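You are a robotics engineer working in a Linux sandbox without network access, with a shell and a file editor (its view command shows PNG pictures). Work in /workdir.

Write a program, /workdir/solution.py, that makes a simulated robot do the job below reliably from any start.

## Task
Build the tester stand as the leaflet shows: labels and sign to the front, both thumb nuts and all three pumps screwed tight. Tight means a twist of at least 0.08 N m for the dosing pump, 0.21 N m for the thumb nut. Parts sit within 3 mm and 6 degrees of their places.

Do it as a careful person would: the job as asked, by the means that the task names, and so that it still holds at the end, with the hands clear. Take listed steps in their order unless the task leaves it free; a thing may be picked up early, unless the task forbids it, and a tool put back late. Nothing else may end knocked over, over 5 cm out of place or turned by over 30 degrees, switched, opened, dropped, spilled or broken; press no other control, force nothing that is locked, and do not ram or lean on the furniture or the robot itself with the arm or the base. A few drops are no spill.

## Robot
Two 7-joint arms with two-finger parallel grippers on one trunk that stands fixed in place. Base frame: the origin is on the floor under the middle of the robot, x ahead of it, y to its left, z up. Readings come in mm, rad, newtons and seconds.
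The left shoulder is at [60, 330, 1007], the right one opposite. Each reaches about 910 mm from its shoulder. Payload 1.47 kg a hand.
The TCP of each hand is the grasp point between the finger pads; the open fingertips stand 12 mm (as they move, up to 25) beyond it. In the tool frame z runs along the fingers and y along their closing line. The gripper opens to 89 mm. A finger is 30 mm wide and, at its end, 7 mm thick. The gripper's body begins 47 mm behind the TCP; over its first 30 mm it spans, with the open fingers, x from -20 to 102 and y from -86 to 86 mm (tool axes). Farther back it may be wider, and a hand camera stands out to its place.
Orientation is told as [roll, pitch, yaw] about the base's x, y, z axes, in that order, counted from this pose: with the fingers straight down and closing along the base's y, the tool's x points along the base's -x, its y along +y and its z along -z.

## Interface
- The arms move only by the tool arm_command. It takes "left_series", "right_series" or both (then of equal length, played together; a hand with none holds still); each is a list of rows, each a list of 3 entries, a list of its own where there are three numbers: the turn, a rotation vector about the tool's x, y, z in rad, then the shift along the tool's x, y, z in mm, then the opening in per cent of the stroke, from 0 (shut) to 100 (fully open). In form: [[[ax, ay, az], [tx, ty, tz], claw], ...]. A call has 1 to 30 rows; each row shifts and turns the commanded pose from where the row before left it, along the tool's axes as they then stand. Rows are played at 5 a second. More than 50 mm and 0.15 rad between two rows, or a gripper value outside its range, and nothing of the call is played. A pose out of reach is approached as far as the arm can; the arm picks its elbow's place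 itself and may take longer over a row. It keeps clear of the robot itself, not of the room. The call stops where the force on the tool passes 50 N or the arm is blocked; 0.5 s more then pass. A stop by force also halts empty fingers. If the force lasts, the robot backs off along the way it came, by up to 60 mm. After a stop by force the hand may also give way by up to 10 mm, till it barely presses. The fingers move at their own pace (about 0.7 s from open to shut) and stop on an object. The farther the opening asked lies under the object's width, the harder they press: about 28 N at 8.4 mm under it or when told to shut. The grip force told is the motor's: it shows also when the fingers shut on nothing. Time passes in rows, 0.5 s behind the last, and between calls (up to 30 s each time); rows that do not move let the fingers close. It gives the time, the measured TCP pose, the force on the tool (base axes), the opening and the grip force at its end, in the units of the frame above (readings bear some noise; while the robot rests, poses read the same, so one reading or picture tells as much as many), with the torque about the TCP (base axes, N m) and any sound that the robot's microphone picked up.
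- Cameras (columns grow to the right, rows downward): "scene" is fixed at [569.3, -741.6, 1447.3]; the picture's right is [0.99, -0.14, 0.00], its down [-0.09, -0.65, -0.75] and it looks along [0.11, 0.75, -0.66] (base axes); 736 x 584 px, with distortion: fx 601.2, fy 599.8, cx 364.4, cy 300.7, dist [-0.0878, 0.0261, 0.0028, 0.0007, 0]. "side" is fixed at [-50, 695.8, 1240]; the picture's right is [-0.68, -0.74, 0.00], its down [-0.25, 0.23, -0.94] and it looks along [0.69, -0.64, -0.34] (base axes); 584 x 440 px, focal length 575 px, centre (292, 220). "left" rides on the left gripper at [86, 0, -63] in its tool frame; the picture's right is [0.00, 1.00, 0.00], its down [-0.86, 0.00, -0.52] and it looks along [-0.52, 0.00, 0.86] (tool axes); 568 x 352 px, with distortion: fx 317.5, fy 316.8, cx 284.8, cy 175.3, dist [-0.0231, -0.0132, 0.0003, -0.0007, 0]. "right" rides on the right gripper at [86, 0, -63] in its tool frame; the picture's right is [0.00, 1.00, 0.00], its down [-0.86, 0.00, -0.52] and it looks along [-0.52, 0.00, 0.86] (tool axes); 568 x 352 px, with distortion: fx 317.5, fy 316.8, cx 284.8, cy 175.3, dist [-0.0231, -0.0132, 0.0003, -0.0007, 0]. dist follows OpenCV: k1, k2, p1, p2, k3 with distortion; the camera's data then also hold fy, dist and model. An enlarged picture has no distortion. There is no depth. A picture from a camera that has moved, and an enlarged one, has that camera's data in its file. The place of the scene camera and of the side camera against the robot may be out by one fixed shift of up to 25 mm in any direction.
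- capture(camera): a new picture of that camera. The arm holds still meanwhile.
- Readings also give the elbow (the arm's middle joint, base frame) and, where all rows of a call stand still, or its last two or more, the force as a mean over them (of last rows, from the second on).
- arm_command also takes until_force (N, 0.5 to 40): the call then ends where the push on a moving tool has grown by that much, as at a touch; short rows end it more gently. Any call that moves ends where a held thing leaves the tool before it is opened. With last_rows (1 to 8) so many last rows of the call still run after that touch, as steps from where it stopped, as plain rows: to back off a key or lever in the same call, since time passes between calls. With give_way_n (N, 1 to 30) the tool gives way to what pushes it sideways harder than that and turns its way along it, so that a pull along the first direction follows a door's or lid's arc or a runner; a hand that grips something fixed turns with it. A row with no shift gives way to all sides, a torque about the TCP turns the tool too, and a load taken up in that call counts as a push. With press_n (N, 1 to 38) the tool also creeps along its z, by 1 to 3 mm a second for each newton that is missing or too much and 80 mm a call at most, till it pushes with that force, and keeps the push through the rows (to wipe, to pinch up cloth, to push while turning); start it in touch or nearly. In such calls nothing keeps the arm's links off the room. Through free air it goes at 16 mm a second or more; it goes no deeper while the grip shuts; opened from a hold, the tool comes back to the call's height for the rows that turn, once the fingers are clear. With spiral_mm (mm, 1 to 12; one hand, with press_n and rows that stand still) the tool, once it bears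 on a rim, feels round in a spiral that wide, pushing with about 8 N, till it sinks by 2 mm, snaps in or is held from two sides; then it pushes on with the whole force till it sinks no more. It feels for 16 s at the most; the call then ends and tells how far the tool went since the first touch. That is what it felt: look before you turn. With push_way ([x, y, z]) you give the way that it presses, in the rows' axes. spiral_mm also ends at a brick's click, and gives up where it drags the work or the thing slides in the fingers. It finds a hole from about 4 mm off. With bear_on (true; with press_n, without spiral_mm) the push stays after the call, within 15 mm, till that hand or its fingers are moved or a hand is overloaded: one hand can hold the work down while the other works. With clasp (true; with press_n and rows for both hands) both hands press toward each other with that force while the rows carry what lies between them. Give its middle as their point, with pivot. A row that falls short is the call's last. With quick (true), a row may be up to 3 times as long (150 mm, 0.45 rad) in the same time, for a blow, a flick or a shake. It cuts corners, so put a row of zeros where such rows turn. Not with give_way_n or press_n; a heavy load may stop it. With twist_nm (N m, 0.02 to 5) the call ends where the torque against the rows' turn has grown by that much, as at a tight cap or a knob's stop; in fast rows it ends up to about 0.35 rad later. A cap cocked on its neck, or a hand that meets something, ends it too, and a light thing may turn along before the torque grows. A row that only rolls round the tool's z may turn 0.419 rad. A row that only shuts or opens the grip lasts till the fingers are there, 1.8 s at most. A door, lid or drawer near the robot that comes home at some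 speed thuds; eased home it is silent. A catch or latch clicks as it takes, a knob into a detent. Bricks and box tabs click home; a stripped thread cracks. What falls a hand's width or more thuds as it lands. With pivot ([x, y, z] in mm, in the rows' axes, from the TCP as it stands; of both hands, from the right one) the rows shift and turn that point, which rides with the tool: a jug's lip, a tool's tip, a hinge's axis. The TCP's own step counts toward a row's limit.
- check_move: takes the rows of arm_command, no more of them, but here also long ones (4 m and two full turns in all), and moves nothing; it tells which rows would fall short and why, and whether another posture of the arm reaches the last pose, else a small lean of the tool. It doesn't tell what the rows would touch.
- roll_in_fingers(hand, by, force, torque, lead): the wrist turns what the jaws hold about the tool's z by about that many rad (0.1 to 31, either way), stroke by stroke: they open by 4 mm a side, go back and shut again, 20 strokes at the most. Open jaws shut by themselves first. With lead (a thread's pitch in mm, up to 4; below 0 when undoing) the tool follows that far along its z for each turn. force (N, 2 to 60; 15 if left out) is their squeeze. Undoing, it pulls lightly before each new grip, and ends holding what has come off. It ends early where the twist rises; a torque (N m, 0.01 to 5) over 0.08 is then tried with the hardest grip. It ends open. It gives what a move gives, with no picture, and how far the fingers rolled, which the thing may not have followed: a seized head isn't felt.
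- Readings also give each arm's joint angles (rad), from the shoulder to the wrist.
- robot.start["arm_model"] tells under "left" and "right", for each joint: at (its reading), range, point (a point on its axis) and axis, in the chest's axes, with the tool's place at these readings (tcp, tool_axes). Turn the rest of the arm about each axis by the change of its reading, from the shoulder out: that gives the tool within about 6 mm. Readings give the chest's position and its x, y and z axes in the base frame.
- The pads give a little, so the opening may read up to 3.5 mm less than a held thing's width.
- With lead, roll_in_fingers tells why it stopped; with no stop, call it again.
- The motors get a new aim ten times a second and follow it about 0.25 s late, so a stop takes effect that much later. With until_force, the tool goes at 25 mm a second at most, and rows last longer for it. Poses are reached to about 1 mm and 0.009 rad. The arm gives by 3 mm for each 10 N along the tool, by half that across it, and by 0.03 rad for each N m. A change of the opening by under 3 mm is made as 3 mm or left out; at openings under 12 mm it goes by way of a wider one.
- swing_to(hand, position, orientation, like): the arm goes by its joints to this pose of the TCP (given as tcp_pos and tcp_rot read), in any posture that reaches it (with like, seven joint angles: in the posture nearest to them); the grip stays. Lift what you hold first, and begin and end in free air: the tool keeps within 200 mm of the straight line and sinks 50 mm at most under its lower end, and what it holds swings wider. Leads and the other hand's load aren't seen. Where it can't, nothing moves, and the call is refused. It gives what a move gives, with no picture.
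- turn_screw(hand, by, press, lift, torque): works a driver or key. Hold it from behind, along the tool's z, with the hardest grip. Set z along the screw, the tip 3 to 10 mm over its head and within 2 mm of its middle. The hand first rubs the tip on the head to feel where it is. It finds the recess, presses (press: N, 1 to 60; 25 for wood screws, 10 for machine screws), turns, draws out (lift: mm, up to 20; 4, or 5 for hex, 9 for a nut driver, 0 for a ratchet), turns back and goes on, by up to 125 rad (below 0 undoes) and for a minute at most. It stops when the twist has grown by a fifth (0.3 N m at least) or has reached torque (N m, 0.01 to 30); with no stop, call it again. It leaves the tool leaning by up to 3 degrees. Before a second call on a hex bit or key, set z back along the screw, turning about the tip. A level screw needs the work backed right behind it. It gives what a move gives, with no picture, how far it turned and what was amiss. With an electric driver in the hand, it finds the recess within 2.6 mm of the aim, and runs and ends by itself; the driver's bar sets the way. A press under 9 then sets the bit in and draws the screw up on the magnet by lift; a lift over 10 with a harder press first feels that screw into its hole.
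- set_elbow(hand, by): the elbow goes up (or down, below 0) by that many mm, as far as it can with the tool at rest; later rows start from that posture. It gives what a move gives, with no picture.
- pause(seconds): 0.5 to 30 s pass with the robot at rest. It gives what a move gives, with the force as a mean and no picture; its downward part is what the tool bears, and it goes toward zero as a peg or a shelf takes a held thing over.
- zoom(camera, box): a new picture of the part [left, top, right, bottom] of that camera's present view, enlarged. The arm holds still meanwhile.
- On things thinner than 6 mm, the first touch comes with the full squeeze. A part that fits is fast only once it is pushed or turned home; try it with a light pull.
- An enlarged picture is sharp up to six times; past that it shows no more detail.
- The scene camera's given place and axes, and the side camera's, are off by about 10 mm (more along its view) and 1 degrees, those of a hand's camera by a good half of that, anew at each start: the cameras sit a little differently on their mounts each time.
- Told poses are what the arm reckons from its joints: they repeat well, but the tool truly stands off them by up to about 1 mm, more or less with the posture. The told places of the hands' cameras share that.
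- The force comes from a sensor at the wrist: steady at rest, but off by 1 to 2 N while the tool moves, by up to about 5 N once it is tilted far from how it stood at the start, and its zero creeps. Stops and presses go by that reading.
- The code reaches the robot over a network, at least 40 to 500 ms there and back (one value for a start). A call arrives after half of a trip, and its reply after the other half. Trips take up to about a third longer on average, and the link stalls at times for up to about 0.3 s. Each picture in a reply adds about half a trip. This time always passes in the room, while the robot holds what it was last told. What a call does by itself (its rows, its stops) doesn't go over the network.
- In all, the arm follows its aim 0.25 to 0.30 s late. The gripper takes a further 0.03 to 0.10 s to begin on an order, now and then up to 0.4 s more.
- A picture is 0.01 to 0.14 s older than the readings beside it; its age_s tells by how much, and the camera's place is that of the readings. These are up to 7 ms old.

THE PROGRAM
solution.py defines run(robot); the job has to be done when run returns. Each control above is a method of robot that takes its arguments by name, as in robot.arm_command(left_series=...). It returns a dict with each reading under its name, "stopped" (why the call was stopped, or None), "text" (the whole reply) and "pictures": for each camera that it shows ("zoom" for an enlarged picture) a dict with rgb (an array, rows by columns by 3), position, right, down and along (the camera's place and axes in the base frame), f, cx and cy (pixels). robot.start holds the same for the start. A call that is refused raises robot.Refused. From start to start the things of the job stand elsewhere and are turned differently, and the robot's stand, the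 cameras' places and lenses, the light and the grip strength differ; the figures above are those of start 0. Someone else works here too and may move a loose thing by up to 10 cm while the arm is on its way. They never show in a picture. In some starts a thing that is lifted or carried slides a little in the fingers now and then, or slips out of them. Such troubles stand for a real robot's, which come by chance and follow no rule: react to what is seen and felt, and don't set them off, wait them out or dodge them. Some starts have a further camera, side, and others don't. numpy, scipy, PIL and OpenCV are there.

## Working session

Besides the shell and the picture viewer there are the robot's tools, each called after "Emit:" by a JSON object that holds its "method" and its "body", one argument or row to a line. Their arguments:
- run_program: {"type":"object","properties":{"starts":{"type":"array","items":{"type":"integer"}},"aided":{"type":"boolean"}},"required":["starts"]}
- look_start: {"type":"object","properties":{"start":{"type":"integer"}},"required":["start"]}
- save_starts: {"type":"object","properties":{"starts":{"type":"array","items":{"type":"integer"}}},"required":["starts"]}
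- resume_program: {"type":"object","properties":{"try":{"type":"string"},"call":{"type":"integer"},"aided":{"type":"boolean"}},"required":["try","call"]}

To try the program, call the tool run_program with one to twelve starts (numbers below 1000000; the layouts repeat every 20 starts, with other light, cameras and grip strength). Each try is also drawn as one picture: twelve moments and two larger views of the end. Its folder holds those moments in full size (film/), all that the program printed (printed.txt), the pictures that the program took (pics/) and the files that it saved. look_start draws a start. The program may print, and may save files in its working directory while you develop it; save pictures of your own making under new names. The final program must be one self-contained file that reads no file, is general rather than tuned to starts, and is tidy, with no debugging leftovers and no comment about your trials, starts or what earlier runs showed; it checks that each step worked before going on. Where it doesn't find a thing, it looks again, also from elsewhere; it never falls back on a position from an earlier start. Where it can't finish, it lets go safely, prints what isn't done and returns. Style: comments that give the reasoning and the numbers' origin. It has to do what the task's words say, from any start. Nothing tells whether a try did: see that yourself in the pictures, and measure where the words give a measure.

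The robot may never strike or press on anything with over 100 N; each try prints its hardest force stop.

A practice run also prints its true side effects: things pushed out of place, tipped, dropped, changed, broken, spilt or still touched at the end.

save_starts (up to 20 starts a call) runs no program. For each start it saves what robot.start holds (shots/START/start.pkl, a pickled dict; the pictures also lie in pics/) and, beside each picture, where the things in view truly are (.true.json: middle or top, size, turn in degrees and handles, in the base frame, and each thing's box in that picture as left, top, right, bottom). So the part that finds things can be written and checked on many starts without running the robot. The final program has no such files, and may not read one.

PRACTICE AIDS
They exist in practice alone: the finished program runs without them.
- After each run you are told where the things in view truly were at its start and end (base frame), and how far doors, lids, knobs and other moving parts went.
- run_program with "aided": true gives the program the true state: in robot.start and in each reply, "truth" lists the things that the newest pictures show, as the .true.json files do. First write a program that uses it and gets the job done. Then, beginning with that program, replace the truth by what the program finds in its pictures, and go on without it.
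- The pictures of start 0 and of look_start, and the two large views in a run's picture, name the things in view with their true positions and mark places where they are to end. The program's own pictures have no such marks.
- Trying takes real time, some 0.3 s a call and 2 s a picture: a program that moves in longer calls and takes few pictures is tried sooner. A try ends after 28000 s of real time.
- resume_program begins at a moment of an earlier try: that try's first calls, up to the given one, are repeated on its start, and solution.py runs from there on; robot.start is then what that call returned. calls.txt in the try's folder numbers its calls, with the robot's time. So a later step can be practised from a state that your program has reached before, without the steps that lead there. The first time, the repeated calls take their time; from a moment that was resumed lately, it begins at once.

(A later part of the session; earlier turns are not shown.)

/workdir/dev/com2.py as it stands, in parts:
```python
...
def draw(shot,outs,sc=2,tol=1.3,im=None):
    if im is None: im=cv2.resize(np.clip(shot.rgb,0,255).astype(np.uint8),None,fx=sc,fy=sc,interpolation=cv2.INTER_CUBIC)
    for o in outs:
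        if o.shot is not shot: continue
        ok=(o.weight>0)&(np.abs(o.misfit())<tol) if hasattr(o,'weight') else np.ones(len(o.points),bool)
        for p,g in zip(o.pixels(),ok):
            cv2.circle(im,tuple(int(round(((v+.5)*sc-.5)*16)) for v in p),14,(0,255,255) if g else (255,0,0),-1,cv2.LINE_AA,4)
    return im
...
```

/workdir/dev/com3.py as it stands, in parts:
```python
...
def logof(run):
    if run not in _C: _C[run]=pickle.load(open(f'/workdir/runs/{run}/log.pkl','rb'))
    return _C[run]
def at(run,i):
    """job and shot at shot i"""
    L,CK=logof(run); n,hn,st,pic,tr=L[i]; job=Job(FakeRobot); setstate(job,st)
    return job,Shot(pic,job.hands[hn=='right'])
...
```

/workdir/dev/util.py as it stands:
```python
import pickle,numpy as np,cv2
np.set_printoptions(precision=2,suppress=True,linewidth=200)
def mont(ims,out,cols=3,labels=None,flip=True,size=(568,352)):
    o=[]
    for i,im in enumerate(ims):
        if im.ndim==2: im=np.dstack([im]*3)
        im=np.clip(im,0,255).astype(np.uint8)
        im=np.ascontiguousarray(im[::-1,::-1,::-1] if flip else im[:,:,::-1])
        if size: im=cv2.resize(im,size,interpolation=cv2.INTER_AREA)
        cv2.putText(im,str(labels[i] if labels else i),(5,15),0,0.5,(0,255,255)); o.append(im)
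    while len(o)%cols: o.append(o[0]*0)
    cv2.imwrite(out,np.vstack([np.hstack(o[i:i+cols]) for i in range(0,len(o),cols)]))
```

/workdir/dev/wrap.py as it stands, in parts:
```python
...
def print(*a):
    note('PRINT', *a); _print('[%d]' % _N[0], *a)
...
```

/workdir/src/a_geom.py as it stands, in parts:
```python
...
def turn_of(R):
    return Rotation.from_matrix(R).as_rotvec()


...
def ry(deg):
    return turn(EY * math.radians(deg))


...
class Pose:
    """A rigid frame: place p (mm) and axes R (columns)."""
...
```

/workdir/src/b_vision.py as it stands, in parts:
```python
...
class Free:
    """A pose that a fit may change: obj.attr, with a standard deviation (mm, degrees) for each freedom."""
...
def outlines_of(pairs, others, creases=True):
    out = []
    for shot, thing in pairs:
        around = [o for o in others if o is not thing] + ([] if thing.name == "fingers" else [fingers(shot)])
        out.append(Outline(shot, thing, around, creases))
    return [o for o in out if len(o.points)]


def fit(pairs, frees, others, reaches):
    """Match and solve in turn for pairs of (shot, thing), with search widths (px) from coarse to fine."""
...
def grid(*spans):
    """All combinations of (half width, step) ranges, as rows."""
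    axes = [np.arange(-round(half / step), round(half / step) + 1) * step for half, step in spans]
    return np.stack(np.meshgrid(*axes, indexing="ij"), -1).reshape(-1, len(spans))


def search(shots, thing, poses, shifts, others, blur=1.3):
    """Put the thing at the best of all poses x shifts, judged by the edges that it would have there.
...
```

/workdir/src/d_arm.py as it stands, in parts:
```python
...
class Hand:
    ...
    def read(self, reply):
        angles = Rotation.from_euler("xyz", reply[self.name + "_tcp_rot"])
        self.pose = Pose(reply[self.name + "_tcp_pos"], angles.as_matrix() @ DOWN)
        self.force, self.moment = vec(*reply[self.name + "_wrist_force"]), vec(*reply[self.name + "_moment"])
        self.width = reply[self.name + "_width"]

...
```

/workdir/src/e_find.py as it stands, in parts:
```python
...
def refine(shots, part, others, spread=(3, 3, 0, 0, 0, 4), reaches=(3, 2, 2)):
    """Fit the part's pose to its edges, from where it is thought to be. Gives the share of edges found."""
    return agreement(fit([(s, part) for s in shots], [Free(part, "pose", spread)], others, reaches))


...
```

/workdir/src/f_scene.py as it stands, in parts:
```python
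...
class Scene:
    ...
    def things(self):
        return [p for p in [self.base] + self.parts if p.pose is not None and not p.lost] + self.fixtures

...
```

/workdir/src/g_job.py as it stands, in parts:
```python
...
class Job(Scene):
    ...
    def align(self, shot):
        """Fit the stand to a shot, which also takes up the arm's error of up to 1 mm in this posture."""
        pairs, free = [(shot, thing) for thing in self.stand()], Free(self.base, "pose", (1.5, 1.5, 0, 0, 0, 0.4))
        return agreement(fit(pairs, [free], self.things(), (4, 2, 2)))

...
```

View /workdir/start0/pics/000_scene.png

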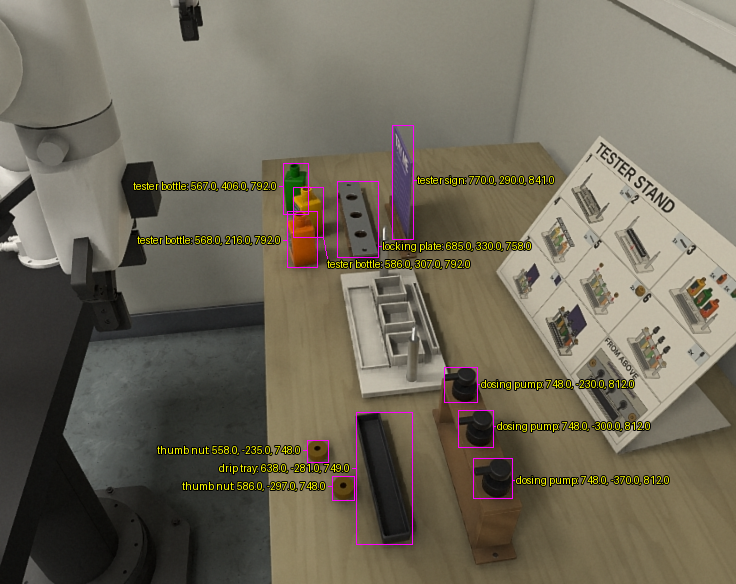

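```bash
cd /workdir && grep -n "STEP\|PRINT\|short\|sight\|align\|check\|calibrate" runs/026_start44/trace.txt | cut -c1-200 | head -90; cat dev/com2.py dev/v2.py
```

```text
16:   # calibrate ('base', (700.3, -0.1, 739.5; yaw -0.1, tilt 0.0)) 0.91 cpu 1.1 
29:   # calibrate ('base', (699.5, -1.7, 739.0; yaw -0.1, tilt 0.0)) 0.9 cpu 1.1 
79:   # ==== STEP drip tray call 33
91:   # align 0.74 cpu 0.1 (700.9, -2.2, 739.0; yaw 0.2, tilt 0.0)
94:   # sight ('drip tray', (-32.1, 16.8, 32.5; yaw -90.0, tilt 0.0)) 0.91 cpu 0.1 
99:   # short drip tray 0.3
104:   # check drip tray 0.96 (-0.8, -0.7, 0.0; yaw -0.2, tilt 0.0)
105:   # ==== STEP orange bottle call 50
116:   # align 0.86 cpu 0.1 (700.1, -1.5, 739.0; yaw -0.1, tilt 0.0)
119:   # sight ('orange bottle', (-16.1, -0.0, 79.4; yaw -90.0, tilt 16.0)) 0.97 cpu 0.1 
127:   # short orange bottle -0.1
132:   # check orange bottle 0.73 (-0.0, -0.2, 0.0; yaw 0.4, tilt 0.0)
133:   # ==== STEP green bottle call 69
145:   # align 0.74 cpu 0.1 (700.2, -0.1, 739.0; yaw -0.1, tilt 0.0)
148:   # sight ('green bottle', (-16.2, -0.1, 79.4; yaw 180.0, tilt 16.0)) 0.87 cpu 0.2 
155:   # short green bottle 18.0
156:   # PRINT trouble: the green bottle stopped 18.0 mm above its seat
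160:   # align 0.65 cpu 0.1 (699.9, 0.0, 739.0; yaw -0.1, tilt 0.0)
163:   # sight ('green bottle', (-16.5, -0.1, 79.4; yaw 180.0, tilt 16.0)) 0.89 cpu 0.1 
172:   # short green bottle 17.5
173:   # PRINT trouble: the green bottle stopped 17.5 mm above its seat
177:   # align 0.67 cpu 0.1 (699.9, 0.1, 739.0; yaw 0.0, tilt 0.0)
180:   # sight ('green bottle', (-16.5, -0.1, 79.4; yaw 180.0, tilt 16.0)) 0.92 cpu 0.2 
188:   # short green bottle 17.2
189:   # PRINT trouble: the green bottle stopped 17.2 mm above its seat
193:   # align 0.66 cpu 0.1 (700.1, 0.3, 739.0; yaw -0.1, tilt 0.0)
196:   # sight ('green bottle', (-16.6, -0.1, 79.4; yaw 180.0, tilt 16.0)) 0.89 cpu 0.2 
201:   # short green bottle 17.9
202:   # PRINT trouble: the green bottle stopped 17.9 mm above its seat
206:   # align 0.65 cpu 0.1 (700.3, 0.0, 739.0; yaw -0.0, tilt 0.0)
209:   # sight ('green bottle', (-16.7, -0.1, 79.4; yaw 180.0, tilt 16.0)) 0.91 cpu 0.2 
217:   # short green bottle 18.7
218:   # PRINT trouble: the green bottle stopped 18.7 mm above its seat
222:   # align 0.7 cpu 0.1 (699.9, 0.0, 739.0; yaw -0.1, tilt 0.0)
225:   # sight ('green bottle', (-16.8, -0.1, 79.4; yaw 180.0, tilt 16.0)) 0.96 cpu 0.2 
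235:   # short green bottle 0.4
240:   # check green bottle 0.78 (-0.7, -0.3, 0.0; yaw 1.2, tilt 0.0)
241:   # ==== STEP yellow bottle call 138
252:   # align 0.91 cpu 0.1 (700.6, 0.1, 739.0; yaw 0.0, tilt 0.0)
255:   # sight ('yellow bottle', (-16.3, -0.0, 79.4; yaw 90.0, tilt 16.0)) 0.97 cpu 0.2 
262:   # short yellow bottle -0.3
267:   # check yellow bottle 0.76 (0.3, -1.1, 0.0; yaw 0.5, tilt 0.0)
268:   # ==== STEP locking plate call 156
279:   # align 0.96 cpu 0.1 (700.2, -0.4, 739.0; yaw -0.2, tilt 0.0)
282:   # sight ('locking plate', (1.4, -0.1, 21.0; yaw 90.0, tilt 20.0)) 0.73 cpu 0.2 
290:   # short locking plate 1.1
295:   # check locking plate 0.94 (0.6, -0.3, 0.0; yaw -0.1, tilt 0.0)
296:   # ==== STEP thumb nut call 175
308:   # align 0.67 cpu 0.1 (699.6, -1.3, 739.0; yaw -0.3, tilt 0.0)
311:   # sight ('thumb nut', (-1.0, 0.0, 29.4; yaw 180.0, tilt 0.0)) 0.94 cpu 0.1 
316:   # short thumb nut 0.7
367:   # PRINT thumb nut turned 2190 yaw -31
370:   # check thumb nut 0.93 (-0.6, -0.5, 0.0; yaw 0.2, tilt 0.0)
371:   # ==== STEP thumb nut call 231
384:   # sight ('thumb nut', (-0.4, -0.0, 29.4; yaw 180.0, tilt 0.0)) 0.98 cpu 0.1 
401:   # align 0.72 cpu 0.2 (700.0, -1.0, 739.0; yaw -0.1, tilt 0.0)
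404:   # sight ('thumb nut', (0.1, -0.0, 29.4; yaw 180.0, tilt 0.0)) 1.0 cpu 0.1 
412:   # short thumb nut 1.2
475:   # PRINT thumb nut turned 2175 yaw -15
478:   # check thumb nut 1.0 (1.1, 1.3, 0.0; yaw -0.0, tilt 0.0)
479:   # ==== STEP dosing pump call 314
491:   # align 0.68 cpu 0.2 (699.7, -1.3, 739.0; yaw -0.4, tilt 0.0)
494:   # sight ('dosing pump', (-0.5, -0.0, 28.6; yaw 180.0, tilt 6.0)) 0.88 cpu 0.1 
502:   # short dosing pump 5.3
503:   # PRINT trouble: the dosing pump stopped 5.3 mm above its seat
507:   # align 0.67 cpu 0.2 (699.6, -1.1, 739.0; yaw -0.4, tilt 0.0)
510:   # sight ('dosing pump', (-0.4, -0.0, 28.6; yaw 180.0, tilt 6.0)) 0.88 cpu 0.2 
515:   # short dosing pump 0.5
521:   # check dosing pump 0.9 (0.6, 0.0, 0.0; yaw -0.0, tilt 0.0)
562:   # PRINT dosing pump turned 727 yaw -7
565:   # check dosing pump 0.89 (-0.1, 0.2, 0.0; yaw 4.6, tilt 0.0)
566:   # ==== STEP dosing pump call 378
577:   # align 0.66 cpu 0.2 (699.7, -1.1, 739.0; yaw -0.4, tilt 0.0)
580:   # sight ('dosing pump', (-0.7, -0.1, 28.6; yaw 180.0, tilt 6.0)) 1.0 cpu 0.2 
586:   # short dosing pump 0.3
592:   # check dosing pump 0.85 (-0.2, 0.7, 0.0; yaw 0.4, tilt 0.0)
631:   # PRINT dosing pump turned 717 yaw 3
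634:   # check dosing pump 0.89 (-0.6, 0.2, 0.0; yaw -4.5, tilt 0.0)
635:   # ==== STEP dosing pump call 430
646:   # align 0.81 cpu 0.3 (699.7, -1.3, 739.0; yaw -0.3, tilt 0.0)
649:   # sight ('dosing pump', (-2.0, -0.1, 31.4; yaw 180.0, tilt 18.0)) 0.88 cpu 0.2 
656:   # short dosing pump -0.1
662:   # check dosing pump 0.74 (-0.1, 0.2, 0.0; yaw 0.1, tilt 0.0)
667:   # align 0.71 cpu 0.3 (700.2, -0.9, 739.0; yaw -0.2, tilt 0.0)
704:   # PRINT dosing pump turned 726 yaw -6
707:   # check dosing pump 1.0 (0.5, 0.4, 0.0; yaw 2.1, tilt 0.0)
708:   # ==== STEP sign call 485
720:   # align 0.78 cpu 0.3 (700.5, -0.2, 739.0; yaw -0.2, tilt 0.0)
import sys,json,glob,time,pickle
exec(open('/workdir/dev/util.py').read())
for _f in sorted(glob.glob('/workdir/src/*.py')): exec(compile(open(_f).read(),_f,'exec'))
class FakeHand:
    def __init__(s,name):
        s.name=name; s.width=88.8; s.side=1 if name=='left' else -1
        a=math.radians(31.144)
        s.told_mount=Pose([86.2,0,-62.4],np.array([[0,1,0],[-math.cos(a),0,-math.sin(a)],[-math.sin(a),0,math.cos(a)]]).T); s.mount=s.told_mount; s.pose=Pose()
def mstr(H): return '%s %s'%(H.mount.p-H.told_mount.p,np.degrees(turn_of(H.mount.R@H.told_mount.R.T)))
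def loadlog(f):
    H={n:FakeHand(n) for n in ('left','right')}; out=[]
    for tag,n,p,R,w,c in pickle.load(open(f,'rb')):
        H[n].width=w; H[n].pose=Pose(p,R); s=Shot(c,H[n]); s.tag=tag; s.pic=c; out.append(s)
    return H,out
def truth(k):
    th={}
    for f in glob.glob(f'/workdir/shots/{k%20}/pics/*.true.json'):
        for t in json.load(open(f))['things']: th[(t['name'],tuple(t['centre']))]=t
    T=[t for k,t in sorted(th.items())]; out=[]
    bs=sorted([t for t in T if 'bottle' in t['name']],key=lambda t:t['centre'][1])
    def P(t): return Pose(t['centre'][:2]+[t['foot_top_z'][0]],rz(t['yaw']+90))
    for t,(c,f) in zip(bs,(('orange',orange),('yellow',yellow),('green',green))):
        o=Bottle(c,f); o.pose=P(t); out.append(o)
    for t in T:
        n=t['name'].split()[-1]
        o={'plate':Plate,'tray':Tray,'sign':Sign,'nut':lambda:Nut('nut'),'pump':lambda:Pump('pump')}.get(n,lambda:None)()
        if o: o.pose=P(t).shifted([7,0,78] if n=='pump' else [0,0,0]); out.append(o)
    b=Base(); b.pose=Pose([700,0,740])
    return [b]+out
def draw(shot,outs,sc=2,tol=1.3,im=None):
    if im is None: im=cv2.resize(np.clip(shot.rgb,0,255).astype(np.uint8),None,fx=sc,fy=sc,interpolation=cv2.INTER_CUBIC)
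    for o in outs:
        if o.shot is not shot: continue
        ok=(o.weight>0)&(np.abs(o.misfit())<tol) if hasattr(o,'weight') else np.ones(len(o.points),bool)
        for p,g in zip(o.pixels(),ok):
            cv2.circle(im,tuple(int(round(((v+.5)*sc-.5)*16)) for v in p),14,(0,255,255) if g else (255,0,0),-1,cv2.LINE_AA,4)
    return im
def wire(shot,thing,sc=3,col=(255,0,0)):
    im=cv2.resize(np.clip(shot.rgb,0,255).astype(np.uint8),None,fx=sc,fy=sc,interpolation=cv2.INTER_CUBIC)
    for th in (thing if isinstance(thing,list) else [thing]):
      pl=th.place(shot); eye=pl.inv(shot.camera.p)
      for s in th.solids:
        for sh,t,p in s.edges(eye,1.5):
            ok=th.hit(eye,unit(sh-eye))[0]>np.linalg.norm(sh-eye,axis=1)-1.5
            ok&=shot.camera.inv(pl(p))[:,2]>20
            for q in shot.project(pl(p[ok])): cv2.circle(im,tuple(int(round(((np.clip(v,-999,2999)+.5)*sc-.5)*16)) for v in q),10,col,-1,cv2.LINE_AA,4)
    return im
RUNS=sorted(glob.glob('/workdir/runs/022_start*'))
def num(r): return int(r.split('start')[-1])
exec(open('dev/com2.py').read())
M=pickle.load(open('dev/mounts2.pkl','rb'))
_h=home_in
def home_in(*a,**k):
    global last
    r=_h(*a,**k); last.append(round(r,2)); return r
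for r in RUNS[int(sys.argv[1]):int(sys.argv[2])]:
    H,S=loadlog(r+'/log.pkl'); T=truth(num(r))
    for h in H.values(): h.mount=Pose(*M[num(r),h.name])
    ss=[s for s in S if s.tag!='base']+[S[2],S[6]]
    known=[T[0]]; print(num(r))
    for p in [Sign(),Bottle('orange',orange),Bottle('yellow',yellow),Bottle('green',green),Plate(),Tray(),Pump('pump'),Pump('pump'),Pump('pump'),Nut('nut'),Nut('nut')]:
        t=time.time(); last=[]
        ok=find(ss,p,[Pose([0,0,740+p.fixture])],known,740)
        if not ok: print('  MISSED',p.name,last); continue
        lab=face_label(ss,p,known,740) if isinstance(p,Bottle) else ''
        if lab: refine(ss,p,known)
        tt=min([q for q in T if q.name==p.name],key=lambda q:np.linalg.norm(q.pose.p-p.pose.p))
        print('  %-14s'%p.name,p.pose.p-tt.pose.p,round(wrap(p.pose.yaw-tt.pose.yaw),1) if p.period else '',lab,last,round(time.time()-t,1))
        known.append(p)
```

```bash
cd /workdir && sed -n 133,240p runs/026_start44/trace.txt | cut -c1-230
```

```text
   # ==== STEP green bottle call 69
70 t=150.4 arm_ r n=14  (479.8, -400.8, 1021.6; yaw 179.9, tilt 0.0) F[-0.1 -0.2  0.3] M[ 0.02 -0.02 -0.01] w=54.5
71 t=152.3 arm_ l n=6  (603.6, 415.4, 889.2; yaw 168.0, tilt 15.9) F[-0.1 -0.8  0.8] M[0.14 0.03 0.03] w=88.8
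72 t=0.0 capt l shot 20
   # refine ('green bottle', (608.6, 414.6, 739.0; yaw -13.9, tilt 0.0)) 0.81 cpu 0.0 
73 t=153.6 arm_ l n=1  (603.6, 415.4, 889.4; yaw 168.0, tilt 16.0) F[-0.2 -1.1  0.7] M[0.18 0.01 0.04] w=54.7
74 t=154.7 arm_ l n=2  (602.0, 416.2, 874.8; yaw 166.5, tilt 16.0) F[ 0.1 -1.   0.7] M[0.18 0.06 0.02] w=54.7
75 t=158.4 arm_ l n=15 {'until_force': 4.0} (601.5, 416.0, 819.6; yaw 166.0, tilt 15.8) F[-0.1 -0.7  0.7] M[0.12 0.02 0.03] w=54.7
76 t=159.5 arm_ l n=1  (601.6, 416.1, 819.9; yaw 166.0, tilt 15.8) F[ 0.5 -0.7  1.6] M[0.14 0.1  0.04] w=42.8
77 t=161.0 arm_ l n=4  (601.9, 416.6, 849.5; yaw 166.0, tilt 15.9) F[ 0.3 -1.  -0.6] M[0.18 0.11 0.04] w=42.8
78 t=167.8 arm_ l n=27  (702.4, -2.5, 875.4; yaw 179.6, tilt 16.3) F[ 0.1 -0.7 -1.1] M[0.12 0.05 0.03] w=42.8
79 t=0.0 capt l shot 21
   # align 0.74 cpu 0.1 (700.2, -0.1, 739.0; yaw -0.1, tilt 0.0)
   # refine ('green bottle', (-16.2, -0.1, 79.4; yaw 180.0, tilt 16.0)) 0.84 cpu 0.0 
   # refine ('green bottle', (-15.1, -0.0, 80.2; yaw 180.0, tilt 14.0)) 0.87 cpu 0.0 
   # sight ('green bottle', (-16.2, -0.1, 79.4; yaw 180.0, tilt 16.0)) 0.87 cpu 0.2 
80 t=169.6 arm_ l n=3  (703.6, 0.0, 858.7; yaw -179.9, tilt 15.8) F[ 0.1 -0.6 -1.2] M[0.11 0.05 0.04] w=42.8
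81 t=170.7 arm_ l n=2  (704.6, -0.5, 859.5; yaw -179.9, tilt 15.8) F[-0.2 -0.8 -0.7] M[0.13 0.03 0.04] w=42.8
82 t=171.8 arm_ l n=2  (703.5, 0.1, 858.8; yaw 179.6, tilt 16.3) F[ 0.3 -0.4 -1. ] M[0.08 0.09 0.01] w=42.8
83 t=173.3 arm_ l n=9 {'until_force': 4.0} (703.1, 0.1, 850.9; yaw 179.7, tilt 16.0) F[-0.9 -0.5 -1. ] M[0.1  0.19 0.05] w=42.8 STOP stopped in row 4 (left hand): the force on the tool changed by as much as was asked; the commande
84 t=174.4 arm_ l n=2  (703.8, 0.3, 853.9; yaw 179.6, tilt 16.3) F[ 0.  -0.9 -1.4] M[0.14 0.02 0.03] w=42.8
85 t=175.8 arm_ l n=13 {'until_force': 4.0} (703.0, 0.1, 851.7; yaw -179.9, tilt 16.2) F[-0.9 -0.4  0. ] M[0.07 0.07 0.  ] w=42.8 STOP stopped in row 4 (left hand): the force on the tool changed by as much as was asked; the comman
   # short green bottle 18.0
   # PRINT trouble: the green bottle stopped 18.0 mm above its seat
86 t=177.3 arm_ l n=4  (704.1, 0.4, 883.1; yaw -179.9, tilt 16.0) F[-0.1 -0.6 -1. ] M[0.1  0.02 0.02] w=42.8
87 t=178.4 arm_ l n=2  (704.0, -0.2, 876.4; yaw -179.9, tilt 16.0) F[-0.1 -0.8 -1.1] M[0.13 0.03 0.02] w=42.8
88 t=0.0 capt l shot 22
   # align 0.65 cpu 0.1 (699.9, 0.0, 739.0; yaw -0.1, tilt 0.0)
   # refine ('green bottle', (-16.5, -0.1, 79.4; yaw 180.0, tilt 16.0)) 0.85 cpu 0.0 
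   # refine ('green bottle', (-15.1, -0.0, 80.1; yaw 180.0, tilt 14.0)) 0.89 cpu 0.0 
   # sight ('green bottle', (-16.5, -0.1, 79.4; yaw 180.0, tilt 16.0)) 0.89 cpu 0.1 
89 t=180.2 arm_ l n=3  (704.0, 0.6, 859.1; yaw 179.7, tilt 16.1) F[ 0.2 -0.5 -1.2] M[0.1  0.05 0.01] w=42.8
90 t=181.3 arm_ l n=2  (703.3, -0.6, 858.1; yaw 179.7, tilt 16.1) F[ 0.  -0.5 -1. ] M[0.1  0.05 0.02] w=42.8
91 t=182.4 arm_ l n=2  (704.1, 0.1, 858.9; yaw -179.8, tilt 15.8) F[-0.3 -0.9 -1.2] M[ 0.14 -0.01  0.04] w=42.8
92 t=183.9 arm_ l n=9 {'until_force': 4.0} (704.4, 0.6, 852.8; yaw 179.8, tilt 15.7) F[-0.2 -0.3 -0.7] M[0.09 0.14 0.02] w=42.8 STOP stopped in row 4 (left hand): the force on the tool changed by as much as was asked; the commande
93 t=185.1 arm_ l n=2  (704.5, 0.2, 854.5; yaw 179.7, tilt 15.8) F[ 0.  -0.7 -1.1] M[0.12 0.04 0.02] w=42.8
94 t=186.5 arm_ l n=13 {'until_force': 4.0} (703.5, -0.6, 851.7; yaw 179.8, tilt 15.7) F[-1.1 -0.8  0.2] M[0.15 0.08 0.04] w=42.8 STOP stopped in row 4 (left hand): the force on the tool changed by as much as was asked; the comman
95 t=187.6 arm_ l n=2  (703.9, 0.3, 853.9; yaw 179.7, tilt 15.8) F[-0.4 -0.6 -1.3] M[ 0.11 -0.01  0.02] w=42.8
96 t=189.0 arm_ l n=13 {'until_force': 4.0} (703.3, -0.1, 851.4; yaw 179.8, tilt 15.7) F[-0.9 -0.5 -1. ] M[0.12 0.09 0.05] w=42.8 STOP stopped in row 4 (left hand): the force on the tool changed by as much as was asked; the comman
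   # short green bottle 17.5
   # PRINT trouble: the green bottle stopped 17.5 mm above its seat
97 t=190.5 arm_ l n=4  (704.7, 0.2, 883.5; yaw 179.8, tilt 15.8) F[ 0.  -0.7 -0.9] M[0.12 0.04 0.03] w=42.8
98 t=191.6 arm_ l n=2  (703.5, -0.7, 876.6; yaw -179.6, tilt 16.2) F[ 0.  -0.9 -1.1] M[0.15 0.03 0.04] w=42.8
99 t=0.0 capt l shot 23
   # align 0.67 cpu 0.1 (699.9, 0.1, 739.0; yaw 0.0, tilt 0.0)
   # refine ('green bottle', (-16.5, -0.1, 79.4; yaw 180.0, tilt 16.0)) 0.84 cpu 0.0 
   # refine ('green bottle', (-15.2, -0.0, 80.1; yaw 180.0, tilt 14.0)) 0.92 cpu 0.0 
   # sight ('green bottle', (-16.5, -0.1, 79.4; yaw 180.0, tilt 16.0)) 0.92 cpu 0.2 
100 t=193.6 arm_ l n=3  (703.8, 0.3, 858.3; yaw 179.8, tilt 16.0) F[-0.2 -0.8 -0.9] M[0.13 0.01 0.02] w=42.8
101 t=194.7 arm_ l n=2  (704.0, 0.4, 859.0; yaw -179.7, tilt 15.8) F[ 0.1 -0.9 -1.1] M[0.15 0.04 0.02] w=42.8
102 t=196.2 arm_ l n=9 {'until_force': 4.0} (703.4, -0.8, 852.0; yaw 179.7, tilt 16.1) F[-0.6 -0.6 -0.4] M[0.08 0.11 0.02] w=42.8 STOP stopped in row 4 (left hand): the force on the tool changed by as much as was asked; the comman
103 t=197.3 arm_ l n=2  (703.6, -0.4, 853.7; yaw 179.7, tilt 16.2) F[-0.5 -0.7 -0.8] M[ 0.11 -0.02  0.02] w=42.8
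104 t=198.8 arm_ l n=13 {'until_force': 4.0} (703.1, -0.4, 850.8; yaw 179.7, tilt 16.1) F[-0.4 -0.5 -1.4] M[0.11 0.05 0.03] w=42.8 STOP stopped in row 4 (left hand): the force on the tool changed by as much as was asked; the comma
105 t=199.9 arm_ l n=2  (703.9, 0.2, 853.7; yaw 179.7, tilt 16.2) F[ 0.2 -0.5 -1. ] M[0.09 0.06 0.01] w=42.8
106 t=201.3 arm_ l n=13 {'until_force': 4.0} (703.2, 0.1, 851.0; yaw 179.8, tilt 15.9) F[-0.5 -0.5 -1.1] M[0.11 0.08 0.02] w=42.8 STOP stopped in row 3 (left hand): the force on the tool changed by as much as was asked; the comman
   # short green bottle 17.2
   # PRINT trouble: the green bottle stopped 17.2 mm above its seat
107 t=202.8 arm_ l n=4  (703.7, -0.1, 884.2; yaw 179.8, tilt 16.0) F[ 0.  -0.5 -0.7] M[0.1  0.05 0.02] w=42.8
108 t=203.9 arm_ l n=2  (703.8, -0.1, 875.2; yaw -179.7, tilt 16.0) F[-0.4 -0.6 -1.1] M[ 0.1  -0.01  0.02] w=42.8
109 t=0.0 capt l shot 24
   # align 0.66 cpu 0.1 (700.1, 0.3, 739.0; yaw -0.1, tilt 0.0)
   # refine ('green bottle', (-16.6, -0.1, 79.4; yaw 180.0, tilt 16.0)) 0.83 cpu 0.0 
   # refine ('green bottle', (-15.2, -0.0, 80.2; yaw 180.0, tilt 14.0)) 0.89 cpu 0.0 
   # sight ('green bottle', (-16.6, -0.1, 79.4; yaw 180.0, tilt 16.0)) 0.89 cpu 0.2 
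110 t=205.7 arm_ l n=3  (704.0, 0.3, 859.1; yaw 179.7, tilt 15.9) F[ 0.  -0.6 -0.9] M[0.09 0.05 0.02] w=42.8
111 t=207.2 arm_ l n=9 {'until_force': 4.0} (704.4, 0.2, 852.6; yaw 179.9, tilt 15.7) F[ 0.3 -0.6 -0.4] M[0.09 0.11 0.02] w=42.8 STOP stopped in row 4 (left hand): the force on the tool changed by as much as was asked; the command
112 t=208.3 arm_ l n=2  (704.6, 0.2, 854.4; yaw 179.7, tilt 15.9) F[ 0.  -0.7 -1.3] M[0.12 0.02 0.03] w=42.8
113 t=209.8 arm_ l n=13 {'until_force': 4.0} (703.9, -0.2, 851.8; yaw 179.9, tilt 15.7) F[-0.9 -0.9 -0.7] M[0.11 0.15 0.04] w=42.8 STOP stopped in row 4 (left hand): the force on the tool changed by as much as was asked; the comma
   # short green bottle 17.9
   # PRINT trouble: the green bottle stopped 17.9 mm above its seat
114 t=211.3 arm_ l n=4  (704.1, 1.0, 884.9; yaw 179.8, tilt 15.9) F[ 0.2 -0.6 -0.9] M[0.11 0.08 0.02] w=42.8
115 t=212.4 arm_ l n=2  (704.2, -0.7, 875.4; yaw 179.8, tilt 16.1) F[-0.1 -0.8 -0.8] M[0.13 0.04 0.02] w=42.8
116 t=0.0 capt l shot 25
   # align 0.65 cpu 0.1 (700.3, 0.0, 739.0; yaw -0.0, tilt 0.0)
   # refine ('green bottle', (-16.7, -0.1, 79.4; yaw 180.0, tilt 16.0)) 0.83 cpu 0.0 
   # refine ('green bottle', (-15.3, -0.0, 80.1; yaw 180.0, tilt 14.2)) 0.91 cpu 0.0 
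   # sight ('green bottle', (-16.7, -0.1, 79.4; yaw 180.0, tilt 16.0)) 0.91 cpu 0.2 
117 t=214.2 arm_ l n=3  (704.9, 0.5, 858.9; yaw -179.7, tilt 16.1) F[-0.2 -0.5 -1.1] M[0.09 0.01 0.02] w=42.8
118 t=215.3 arm_ l n=2  (704.4, -0.5, 859.1; yaw 179.9, tilt 15.8) F[-0.7 -0.3 -0.9] M[ 0.06 -0.05  0.03] w=42.8
119 t=216.4 arm_ l n=2  (704.4, -0.4, 859.0; yaw 179.7, tilt 15.8) F[-0.4 -0.5 -1.1] M[ 0.09 -0.02  0.03] w=42.8
120 t=217.5 arm_ l n=2  (704.8, 0.5, 859.0; yaw -179.7, tilt 16.5) F[-0.3 -0.6 -0.9] M[0.1  0.   0.02] w=42.8
121 t=218.9 arm_ l n=9 {'until_force': 4.0} (704.1, -0.5, 853.2; yaw -179.8, tilt 16.3) F[-0.7 -0.7 -0.6] M[0.09 0.09 0.01] w=42.8 STOP stopped in row 4 (left hand): the force on the tool changed by as much as was asked; the comma
122 t=220.0 arm_ l n=2  (705.0, 0.3, 855.3; yaw -179.8, tilt 16.4) F[-0.1 -0.5 -0.7] M[0.09 0.03 0.03] w=42.8
123 t=221.7 arm_ l n=14 {'until_force': 4.0} (704.0, -0.3, 852.6; yaw -180.0, tilt 16.2) F[-0.8 -0.7 -0.5] M[ 0.06  0.04 -0.01] w=42.8 STOP stopped in row 5 (left hand): the force on the tool changed by as much as was asked; the c
   # short green bottle 18.7
   # PRINT trouble: the green bottle stopped 18.7 mm above its seat
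124 t=223.2 arm_ l n=4  (705.4, 0.2, 884.3; yaw -179.9, tilt 16.1) F[ 0.4 -0.7 -1.3] M[0.1  0.08 0.02] w=42.8
125 t=224.3 arm_ l n=2  (703.4, -0.4, 875.6; yaw -179.9, tilt 16.0) F[ 0.  -0.8 -1. ] M[0.13 0.04 0.03] w=42.8
126 t=0.0 capt l shot 26
   # align 0.7 cpu 0.1 (699.9, 0.0, 739.0; yaw -0.1, tilt 0.0)
   # refine ('green bottle', (-16.8, -0.1, 79.4; yaw 180.0, tilt 16.0)) 0.84 cpu 0.0 
   # refine ('green bottle', (-15.6, -0.0, 80.1; yaw 180.0, tilt 14.3)) 0.96 cpu 0.0 
   # sight ('green bottle', (-16.8, -0.1, 79.4; yaw 180.0, tilt 16.0)) 0.96 cpu 0.2 
127 t=226.2 arm_ l n=3  (705.3, 0.2, 858.6; yaw 179.6, tilt 16.0) F[-0.2 -0.5 -0.9] M[0.09 0.   0.03] w=42.8
128 t=227.2 arm_ l n=2  (703.8, -0.1, 859.3; yaw -179.9, tilt 16.2) F[-0.1 -0.5 -0.8] M[0.09 0.04 0.02] w=42.8
129 t=228.3 arm_ l n=2  (704.0, 0.1, 859.5; yaw 179.6, tilt 15.9) F[ 0.1 -0.7 -0.9] M[0.12 0.06 0.02] w=42.8
130 t=229.4 arm_ l n=2  (704.1, 0.2, 858.9; yaw -179.9, tilt 15.9) F[-0.2 -0.7 -0.9] M[0.12 0.02 0.02] w=42.8
131 t=230.9 arm_ l n=8 {'until_force': 4.0} (703.6, 0.1, 851.1; yaw -179.9, tilt 15.8) F[ 0.3 -0.9 -1.3] M[0.16 0.1  0.03] w=42.8 STOP stopped in row 4 (left hand): the force on the tool changed by as much as was asked; the comman
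132 t=232.0 arm_ l n=2  (704.1, -0.2, 853.6; yaw -179.9, tilt 15.9) F[-0.3 -0.7 -0.9] M[0.13 0.   0.02] w=42.8
133 t=235.2 arm_ l n=13 {'until_force': 4.0} (704.0, -0.8, 834.0; yaw 179.7, tilt 15.5) F[-0.6 -0.6  0.7] M[0.09 0.1  0.04] w=42.8 STOP stopped in row 12 (left hand): the force on the tool changed by as much as was asked; the comm
134 t=236.3 arm_ l n=2  (703.6, -0.4, 835.1; yaw 179.9, tilt 15.9) F[-2.4  0.  -0.9] M[0.16 0.16 0.09] w=42.8
135 t=237.8 arm_ l n=4 {'until_force': 4.0} (703.5, -0.9, 834.3; yaw 179.8, tilt 15.9) F[-0.6 -0.4  0. ] M[0.09 0.12 0.04] w=42.8 STOP stopped in row 4 (left hand): the force on the tool changed by as much as was asked; the comman
   # short green bottle 0.4
136 t=238.9 arm_ l n=1  (703.5, -0.9, 834.5; yaw 179.8, tilt 15.9) F[ 0.1 -0.8  1. ] M[0.14 0.06 0.03] w=54.0
137 t=240.6 arm_ l n=5  (704.1, -0.2, 904.0; yaw 179.8, tilt 15.9) F[-0.1 -0.5  0.4] M[0.1  0.01 0.01] w=54.0
138 t=0.0 capt l shot 27
   # refine ('green bottle', (9.3, -0.3, 14.0; yaw 1.2, tilt 0.0)) 0.78 cpu 0.0 
   # check green bottle 0.78 (-0.7, -0.3, 0.0; yaw 1.2, tilt 0.0)
```

```bash
cd /workdir && cat > dev/s1.py <<'E'
exec(open('dev/com3.py').read())
for run in ['026_start0','026_start41','026_start42','026_start44']:
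    L,CK=logof(run); last=None
    for i,(n,hn,st,pic,tr) in enumerate(L):
        j,s=at(run,i); h=s.hand
        if h.load is None: continue
        p=h.load; held=p.pose; others=j.things()
        if (p.name,)==last and run!='026_start41': pass
        a=refine([s],p,others,(1.5,0.3,0,0,0,0)); pa=p.pose
        leans=[Pose(R=ry(l))@held for l in np.linspace(-14,14,15)]
        search([s],p,leans,grid((12,1.5),(0,1),(12,1.5)),others)
        b=refine([s],p,others,(2,0.3,2,0,3,0)); pb=p.pose
        p.pose=pa; c=refine([s],p,others,(1.5,0.3,1.5,0,2,0)); pc=p.pose
        def d(q):
            r=np.degrees(turn_of(q.R@pa.R.T))[1]; f=q(p.foot)-pa(p.foot); return '%5.1f deg foot %5.1f %5.1f'%(r,f[0],f[2])
        print(run[-2:],i,'%-14s'%p.name,'tight %.2f dx %4.1f| wide %.2f %s | mid %.2f %s'%(a,(pa.p-held.p)[0],b,d(pb),c,d(pc)))
E
python3 dev/s1.py
```

```text
t0 11 drip tray      tight 1.00 dx  0.4| wide 0.94   0.2 deg foot  -1.1   5.5 | mid 1.00  -0.3 deg foot   0.0  -0.5
t0 14 orange bottle  tight 0.94 dx -0.6| wide 0.97   0.6 deg foot   0.3   0.4 | mid 0.97   0.5 deg foot   0.3   0.2
t0 17 green bottle   tight 0.85 dx -0.6| wide 0.87   2.0 deg foot   1.5   1.9 | mid 0.88  -0.3 deg foot  -0.6   1.0
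t0 18 green bottle   tight 0.86 dx -0.1| wide 0.80   1.9 deg foot   1.5   1.9 | mid 0.89  -0.3 deg foot  -0.5   1.0
t0 19 green bottle   tight 0.86 dx  0.0| wide 0.89   1.7 deg foot   1.3   1.8 | mid 0.90  -0.4 deg foot  -0.5   0.9
t0 22 yellow bottle  tight 0.89 dx -1.8| wide 0.96   0.4 deg foot   0.3  -0.3 | mid 0.96   0.5 deg foot   0.5  -0.6
t0 25 locking plate  tight 0.97 dx -0.6| wide 0.96   0.7 deg foot  -0.1   0.2 | mid 0.96   0.6 deg foot  -0.1   0.2
t0 31 thumb nut      tight 0.70 dx -2.1| wide 0.91  -5.1 deg foot  -1.7   0.4 | mid 0.96  -2.3 deg foot  -0.0  -0.7
t0 32 thumb nut      tight 0.94 dx -0.2| wide 0.89  -4.2 deg foot  -1.5   0.5 | mid 0.98  -0.7 deg foot   0.5  -0.6
t0 33 thumb nut      tight 0.61 dx -0.2| wide 0.89  -5.5 deg foot  -1.3  -0.2 | mid 0.91  -1.1 deg foot   0.9  -1.5
t0 34 thumb nut      tight 0.46 dx -1.2| wide 0.90 -11.7 deg foot  -0.4  -3.6 | mid 0.78   0.5 deg foot   0.0  -0.8
t0 35 thumb nut      tight 0.68 dx  0.3| wide 0.80   8.7 deg foot   1.9  -0.2 | mid 0.70   0.2 deg foot   0.3  -0.3
41 13 drip tray      tight 0.74 dx  0.4| wide 0.85   5.0 deg foot   3.5   7.4 | mid 0.86  -0.2 deg foot   0.2  -0.5
41 14 drip tray      tight 0.70 dx  0.6| wide 0.82   3.5 deg foot   2.4   6.6 | mid 0.83   1.1 deg foot   0.4   0.7
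41 15 drip tray      tight 0.78 dx  0.3| wide 0.90   3.2 deg foot   1.0   6.1 | mid 0.86   1.1 deg foot   0.4   0.7
41 16 drip tray      tight 0.80 dx -0.1| wide 0.94   3.2 deg foot   2.2   6.0 | mid 0.81   0.8 deg foot   0.7   0.6
41 17 drip tray      tight 0.80 dx  0.3| wide 0.90   3.5 deg foot   4.6   5.9 | mid 0.77  -0.7 deg foot  -0.0  -0.0
41 18 drip tray      tight 0.86 dx  0.5| wide 0.93   3.4 deg foot   0.3   6.0 | mid 0.81   0.8 deg foot   0.3   0.3
42 14 drip tray      tight 0.95 dx -0.1| wide 0.98   0.1 deg foot  -0.5   2.8 | mid 0.93   0.2 deg foot   0.1   0.1
42 17 orange bottle  tight 0.89 dx -0.9| wide 1.00   1.1 deg foot   0.5  -0.1 | mid 0.99   1.1 deg foot   0.5  -0.3
42 20 green bottle   tight 0.75 dx -0.6| wide 0.96   1.3 deg foot  -0.7   2.8 | mid 0.96   1.3 deg foot  -0.4   2.3
42 23 yellow bottle  tight 0.92 dx -0.1| wide 0.99   0.8 deg foot  -0.3   1.4 | mid 0.99   0.7 deg foot  -0.3   1.3
42 26 locking plate  tight 0.77 dx -1.1| wide 0.94   0.6 deg foot  -0.6   1.5 | mid 0.92   0.1 deg foot  -0.5   0.8
42 29 thumb nut      tight 1.00 dx -0.1| wide 0.96  -4.7 deg foot  -3.6   2.4 | mid 1.00   0.7 deg foot  -0.3   0.4
42 30 thumb nut      tight 1.00 dx  0.5| wide 1.00  -2.8 deg foot  -2.4   1.8 | mid 1.00   0.7 deg foot  -0.4   0.5
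42 31 thumb nut      tight 1.00 dx -0.0| wide 1.00  -2.9 deg foot  -2.6   1.9 | mid 1.00   0.5 deg foot  -0.4   0.5
42 32 thumb nut      tight 1.00 dx -0.0| wide 0.98  -3.7 deg foot  -2.7   1.9 | mid 1.00   0.6 deg foot  -0.4   0.4
42 33 thumb nut      tight 1.00 dx -0.1| wide 1.00  -2.9 deg foot  -2.6   1.9 | mid 1.00   0.7 deg foot  -0.4   0.5
42 34 thumb nut      tight 1.00 dx -0.0| wide 0.98  -2.7 deg foot  -2.6   1.9 | mid 1.00   0.7 deg foot  -0.4   0.5
44 15 drip tray      tight 0.91 dx -0.1| wide 0.78  -0.1 deg foot  -2.7   5.3 | mid 0.91  -0.0 deg foot  -0.1   0.1
44 18 orange bottle  tight 0.96 dx -0.1| wide 0.97   0.6 deg foot  -0.2   1.1 | mid 0.97   0.6 deg foot  -0.1   0.9
44 21 green bottle   tight 0.84 dx -0.3| wide 0.87   2.0 deg foot   1.1   0.8 | mid 0.84   1.8 deg foot   1.1   0.7
44 22 green bottle   tight 0.85 dx -0.3| wide 0.89   2.0 deg foot   1.4   0.8 | mid 0.87   1.7 deg foot   1.2   0.7
44 23 green bottle   tight 0.84 dx  0.0| wide 0.92   2.0 deg foot   1.3   0.8 | mid 0.89   1.8 deg foot   1.2   0.7
44 24 green bottle   tight 0.83 dx -0.1| wide 0.89   2.0 deg foot   1.4   0.8 | mid 0.91   1.8 deg foot   1.3   0.8
44 25 green bottle   tight 0.83 dx -0.1| wide 0.91   1.8 deg foot   1.4   0.7 | mid 0.91   1.7 deg foot   1.3   0.7
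44 26 green bottle   tight 0.84 dx -0.0| wide 0.96   1.7 deg foot   1.2   0.8 | mid 0.96   1.6 deg foot   1.2   0.7
44 29 yellow bottle  tight 0.91 dx -0.4| wide 0.97   1.0 deg foot   0.4   0.1 | mid 0.97   1.0 deg foot   0.4   0.1
44 32 locking plate  tight 0.72 dx  0.7| wide 0.73   5.0 deg foot  -1.1   3.1 | mid 0.85   0.7 deg foot   0.2  -0.2
44 35 thumb nut      tight 0.94 dx -1.0| wide 0.94  -3.6 deg foot  -0.3  -0.3 | mid 0.96  -0.9 deg foot   0.8  -0.9
44 38 thumb nut      tight 0.90 dx -0.4| wide 0.98  -1.6 deg foot   0.9  -1.4 | mid 0.94   0.6 deg foot   0.5  -0.4
44 40 thumb nut      tight 1.00 dx  0.1| wide 1.00  -3.8 deg foot  -2.4   1.5 | mid 1.00  -0.7 deg foot   0.1  -0.2
44 43 dosing pump    tight 0.88 dx -0.1| wide 0.85  -5.0 deg foot  -6.5  -2.4 | mid 0.88  -0.6 deg foot  -0.5  -0.5
44 44 dosing pump    tight 0.88 dx  0.1| wide 0.88  -5.0 deg foot  -6.3  -2.5 | mid 0.88  -0.2 deg foot   0.0  -0.5
44 48 dosing pump    tight 0.88 dx -0.2| wide 1.00  -2.9 deg foot  -3.2  -2.0 | mid 0.97  -0.3 deg foot   0.3  -0.9
44 52 dosing pump    tight 0.84 dx  0.2| wide 0.88  -1.3 deg foot  -0.4  -2.1 | mid 0.81  -0.1 deg foot   0.7  -0.8
```

```bash
cd /workdir && cat > dev/s2.py <<'E'
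exec(open('dev/com3.py').read())
ims=[]
for run,i in [('026_start44',21),('026_start41',16)]:
    j,s=at(run,i); p=s.hand.load; held=p.pose; others=j.things()
    j.align(s)
    o=fit([(s,p)],[Free(p,'pose',(1.5,0.3,0,0,0,0))],others,(3,2,2)); ims.append(draw(s,o+outlines_of([(s,j.base)],others)))
    leans=[Pose(R=ry(l))@held for l in np.linspace(-14,14,15)]
    search([s],p,leans,grid((12,1.5),(0,1),(12,1.5)),others)
    o=fit([(s,p)],[Free(p,'pose',(2,0.3,2,0,3,0))],others,(3,2,2)); ims.append(draw(s,o))
mont(ims,'pics/m.png',cols=2,labels=list('abcd'),flip=False,size=(1000,620))
E
python3 dev/s2.py
```

```text
(no output)
```

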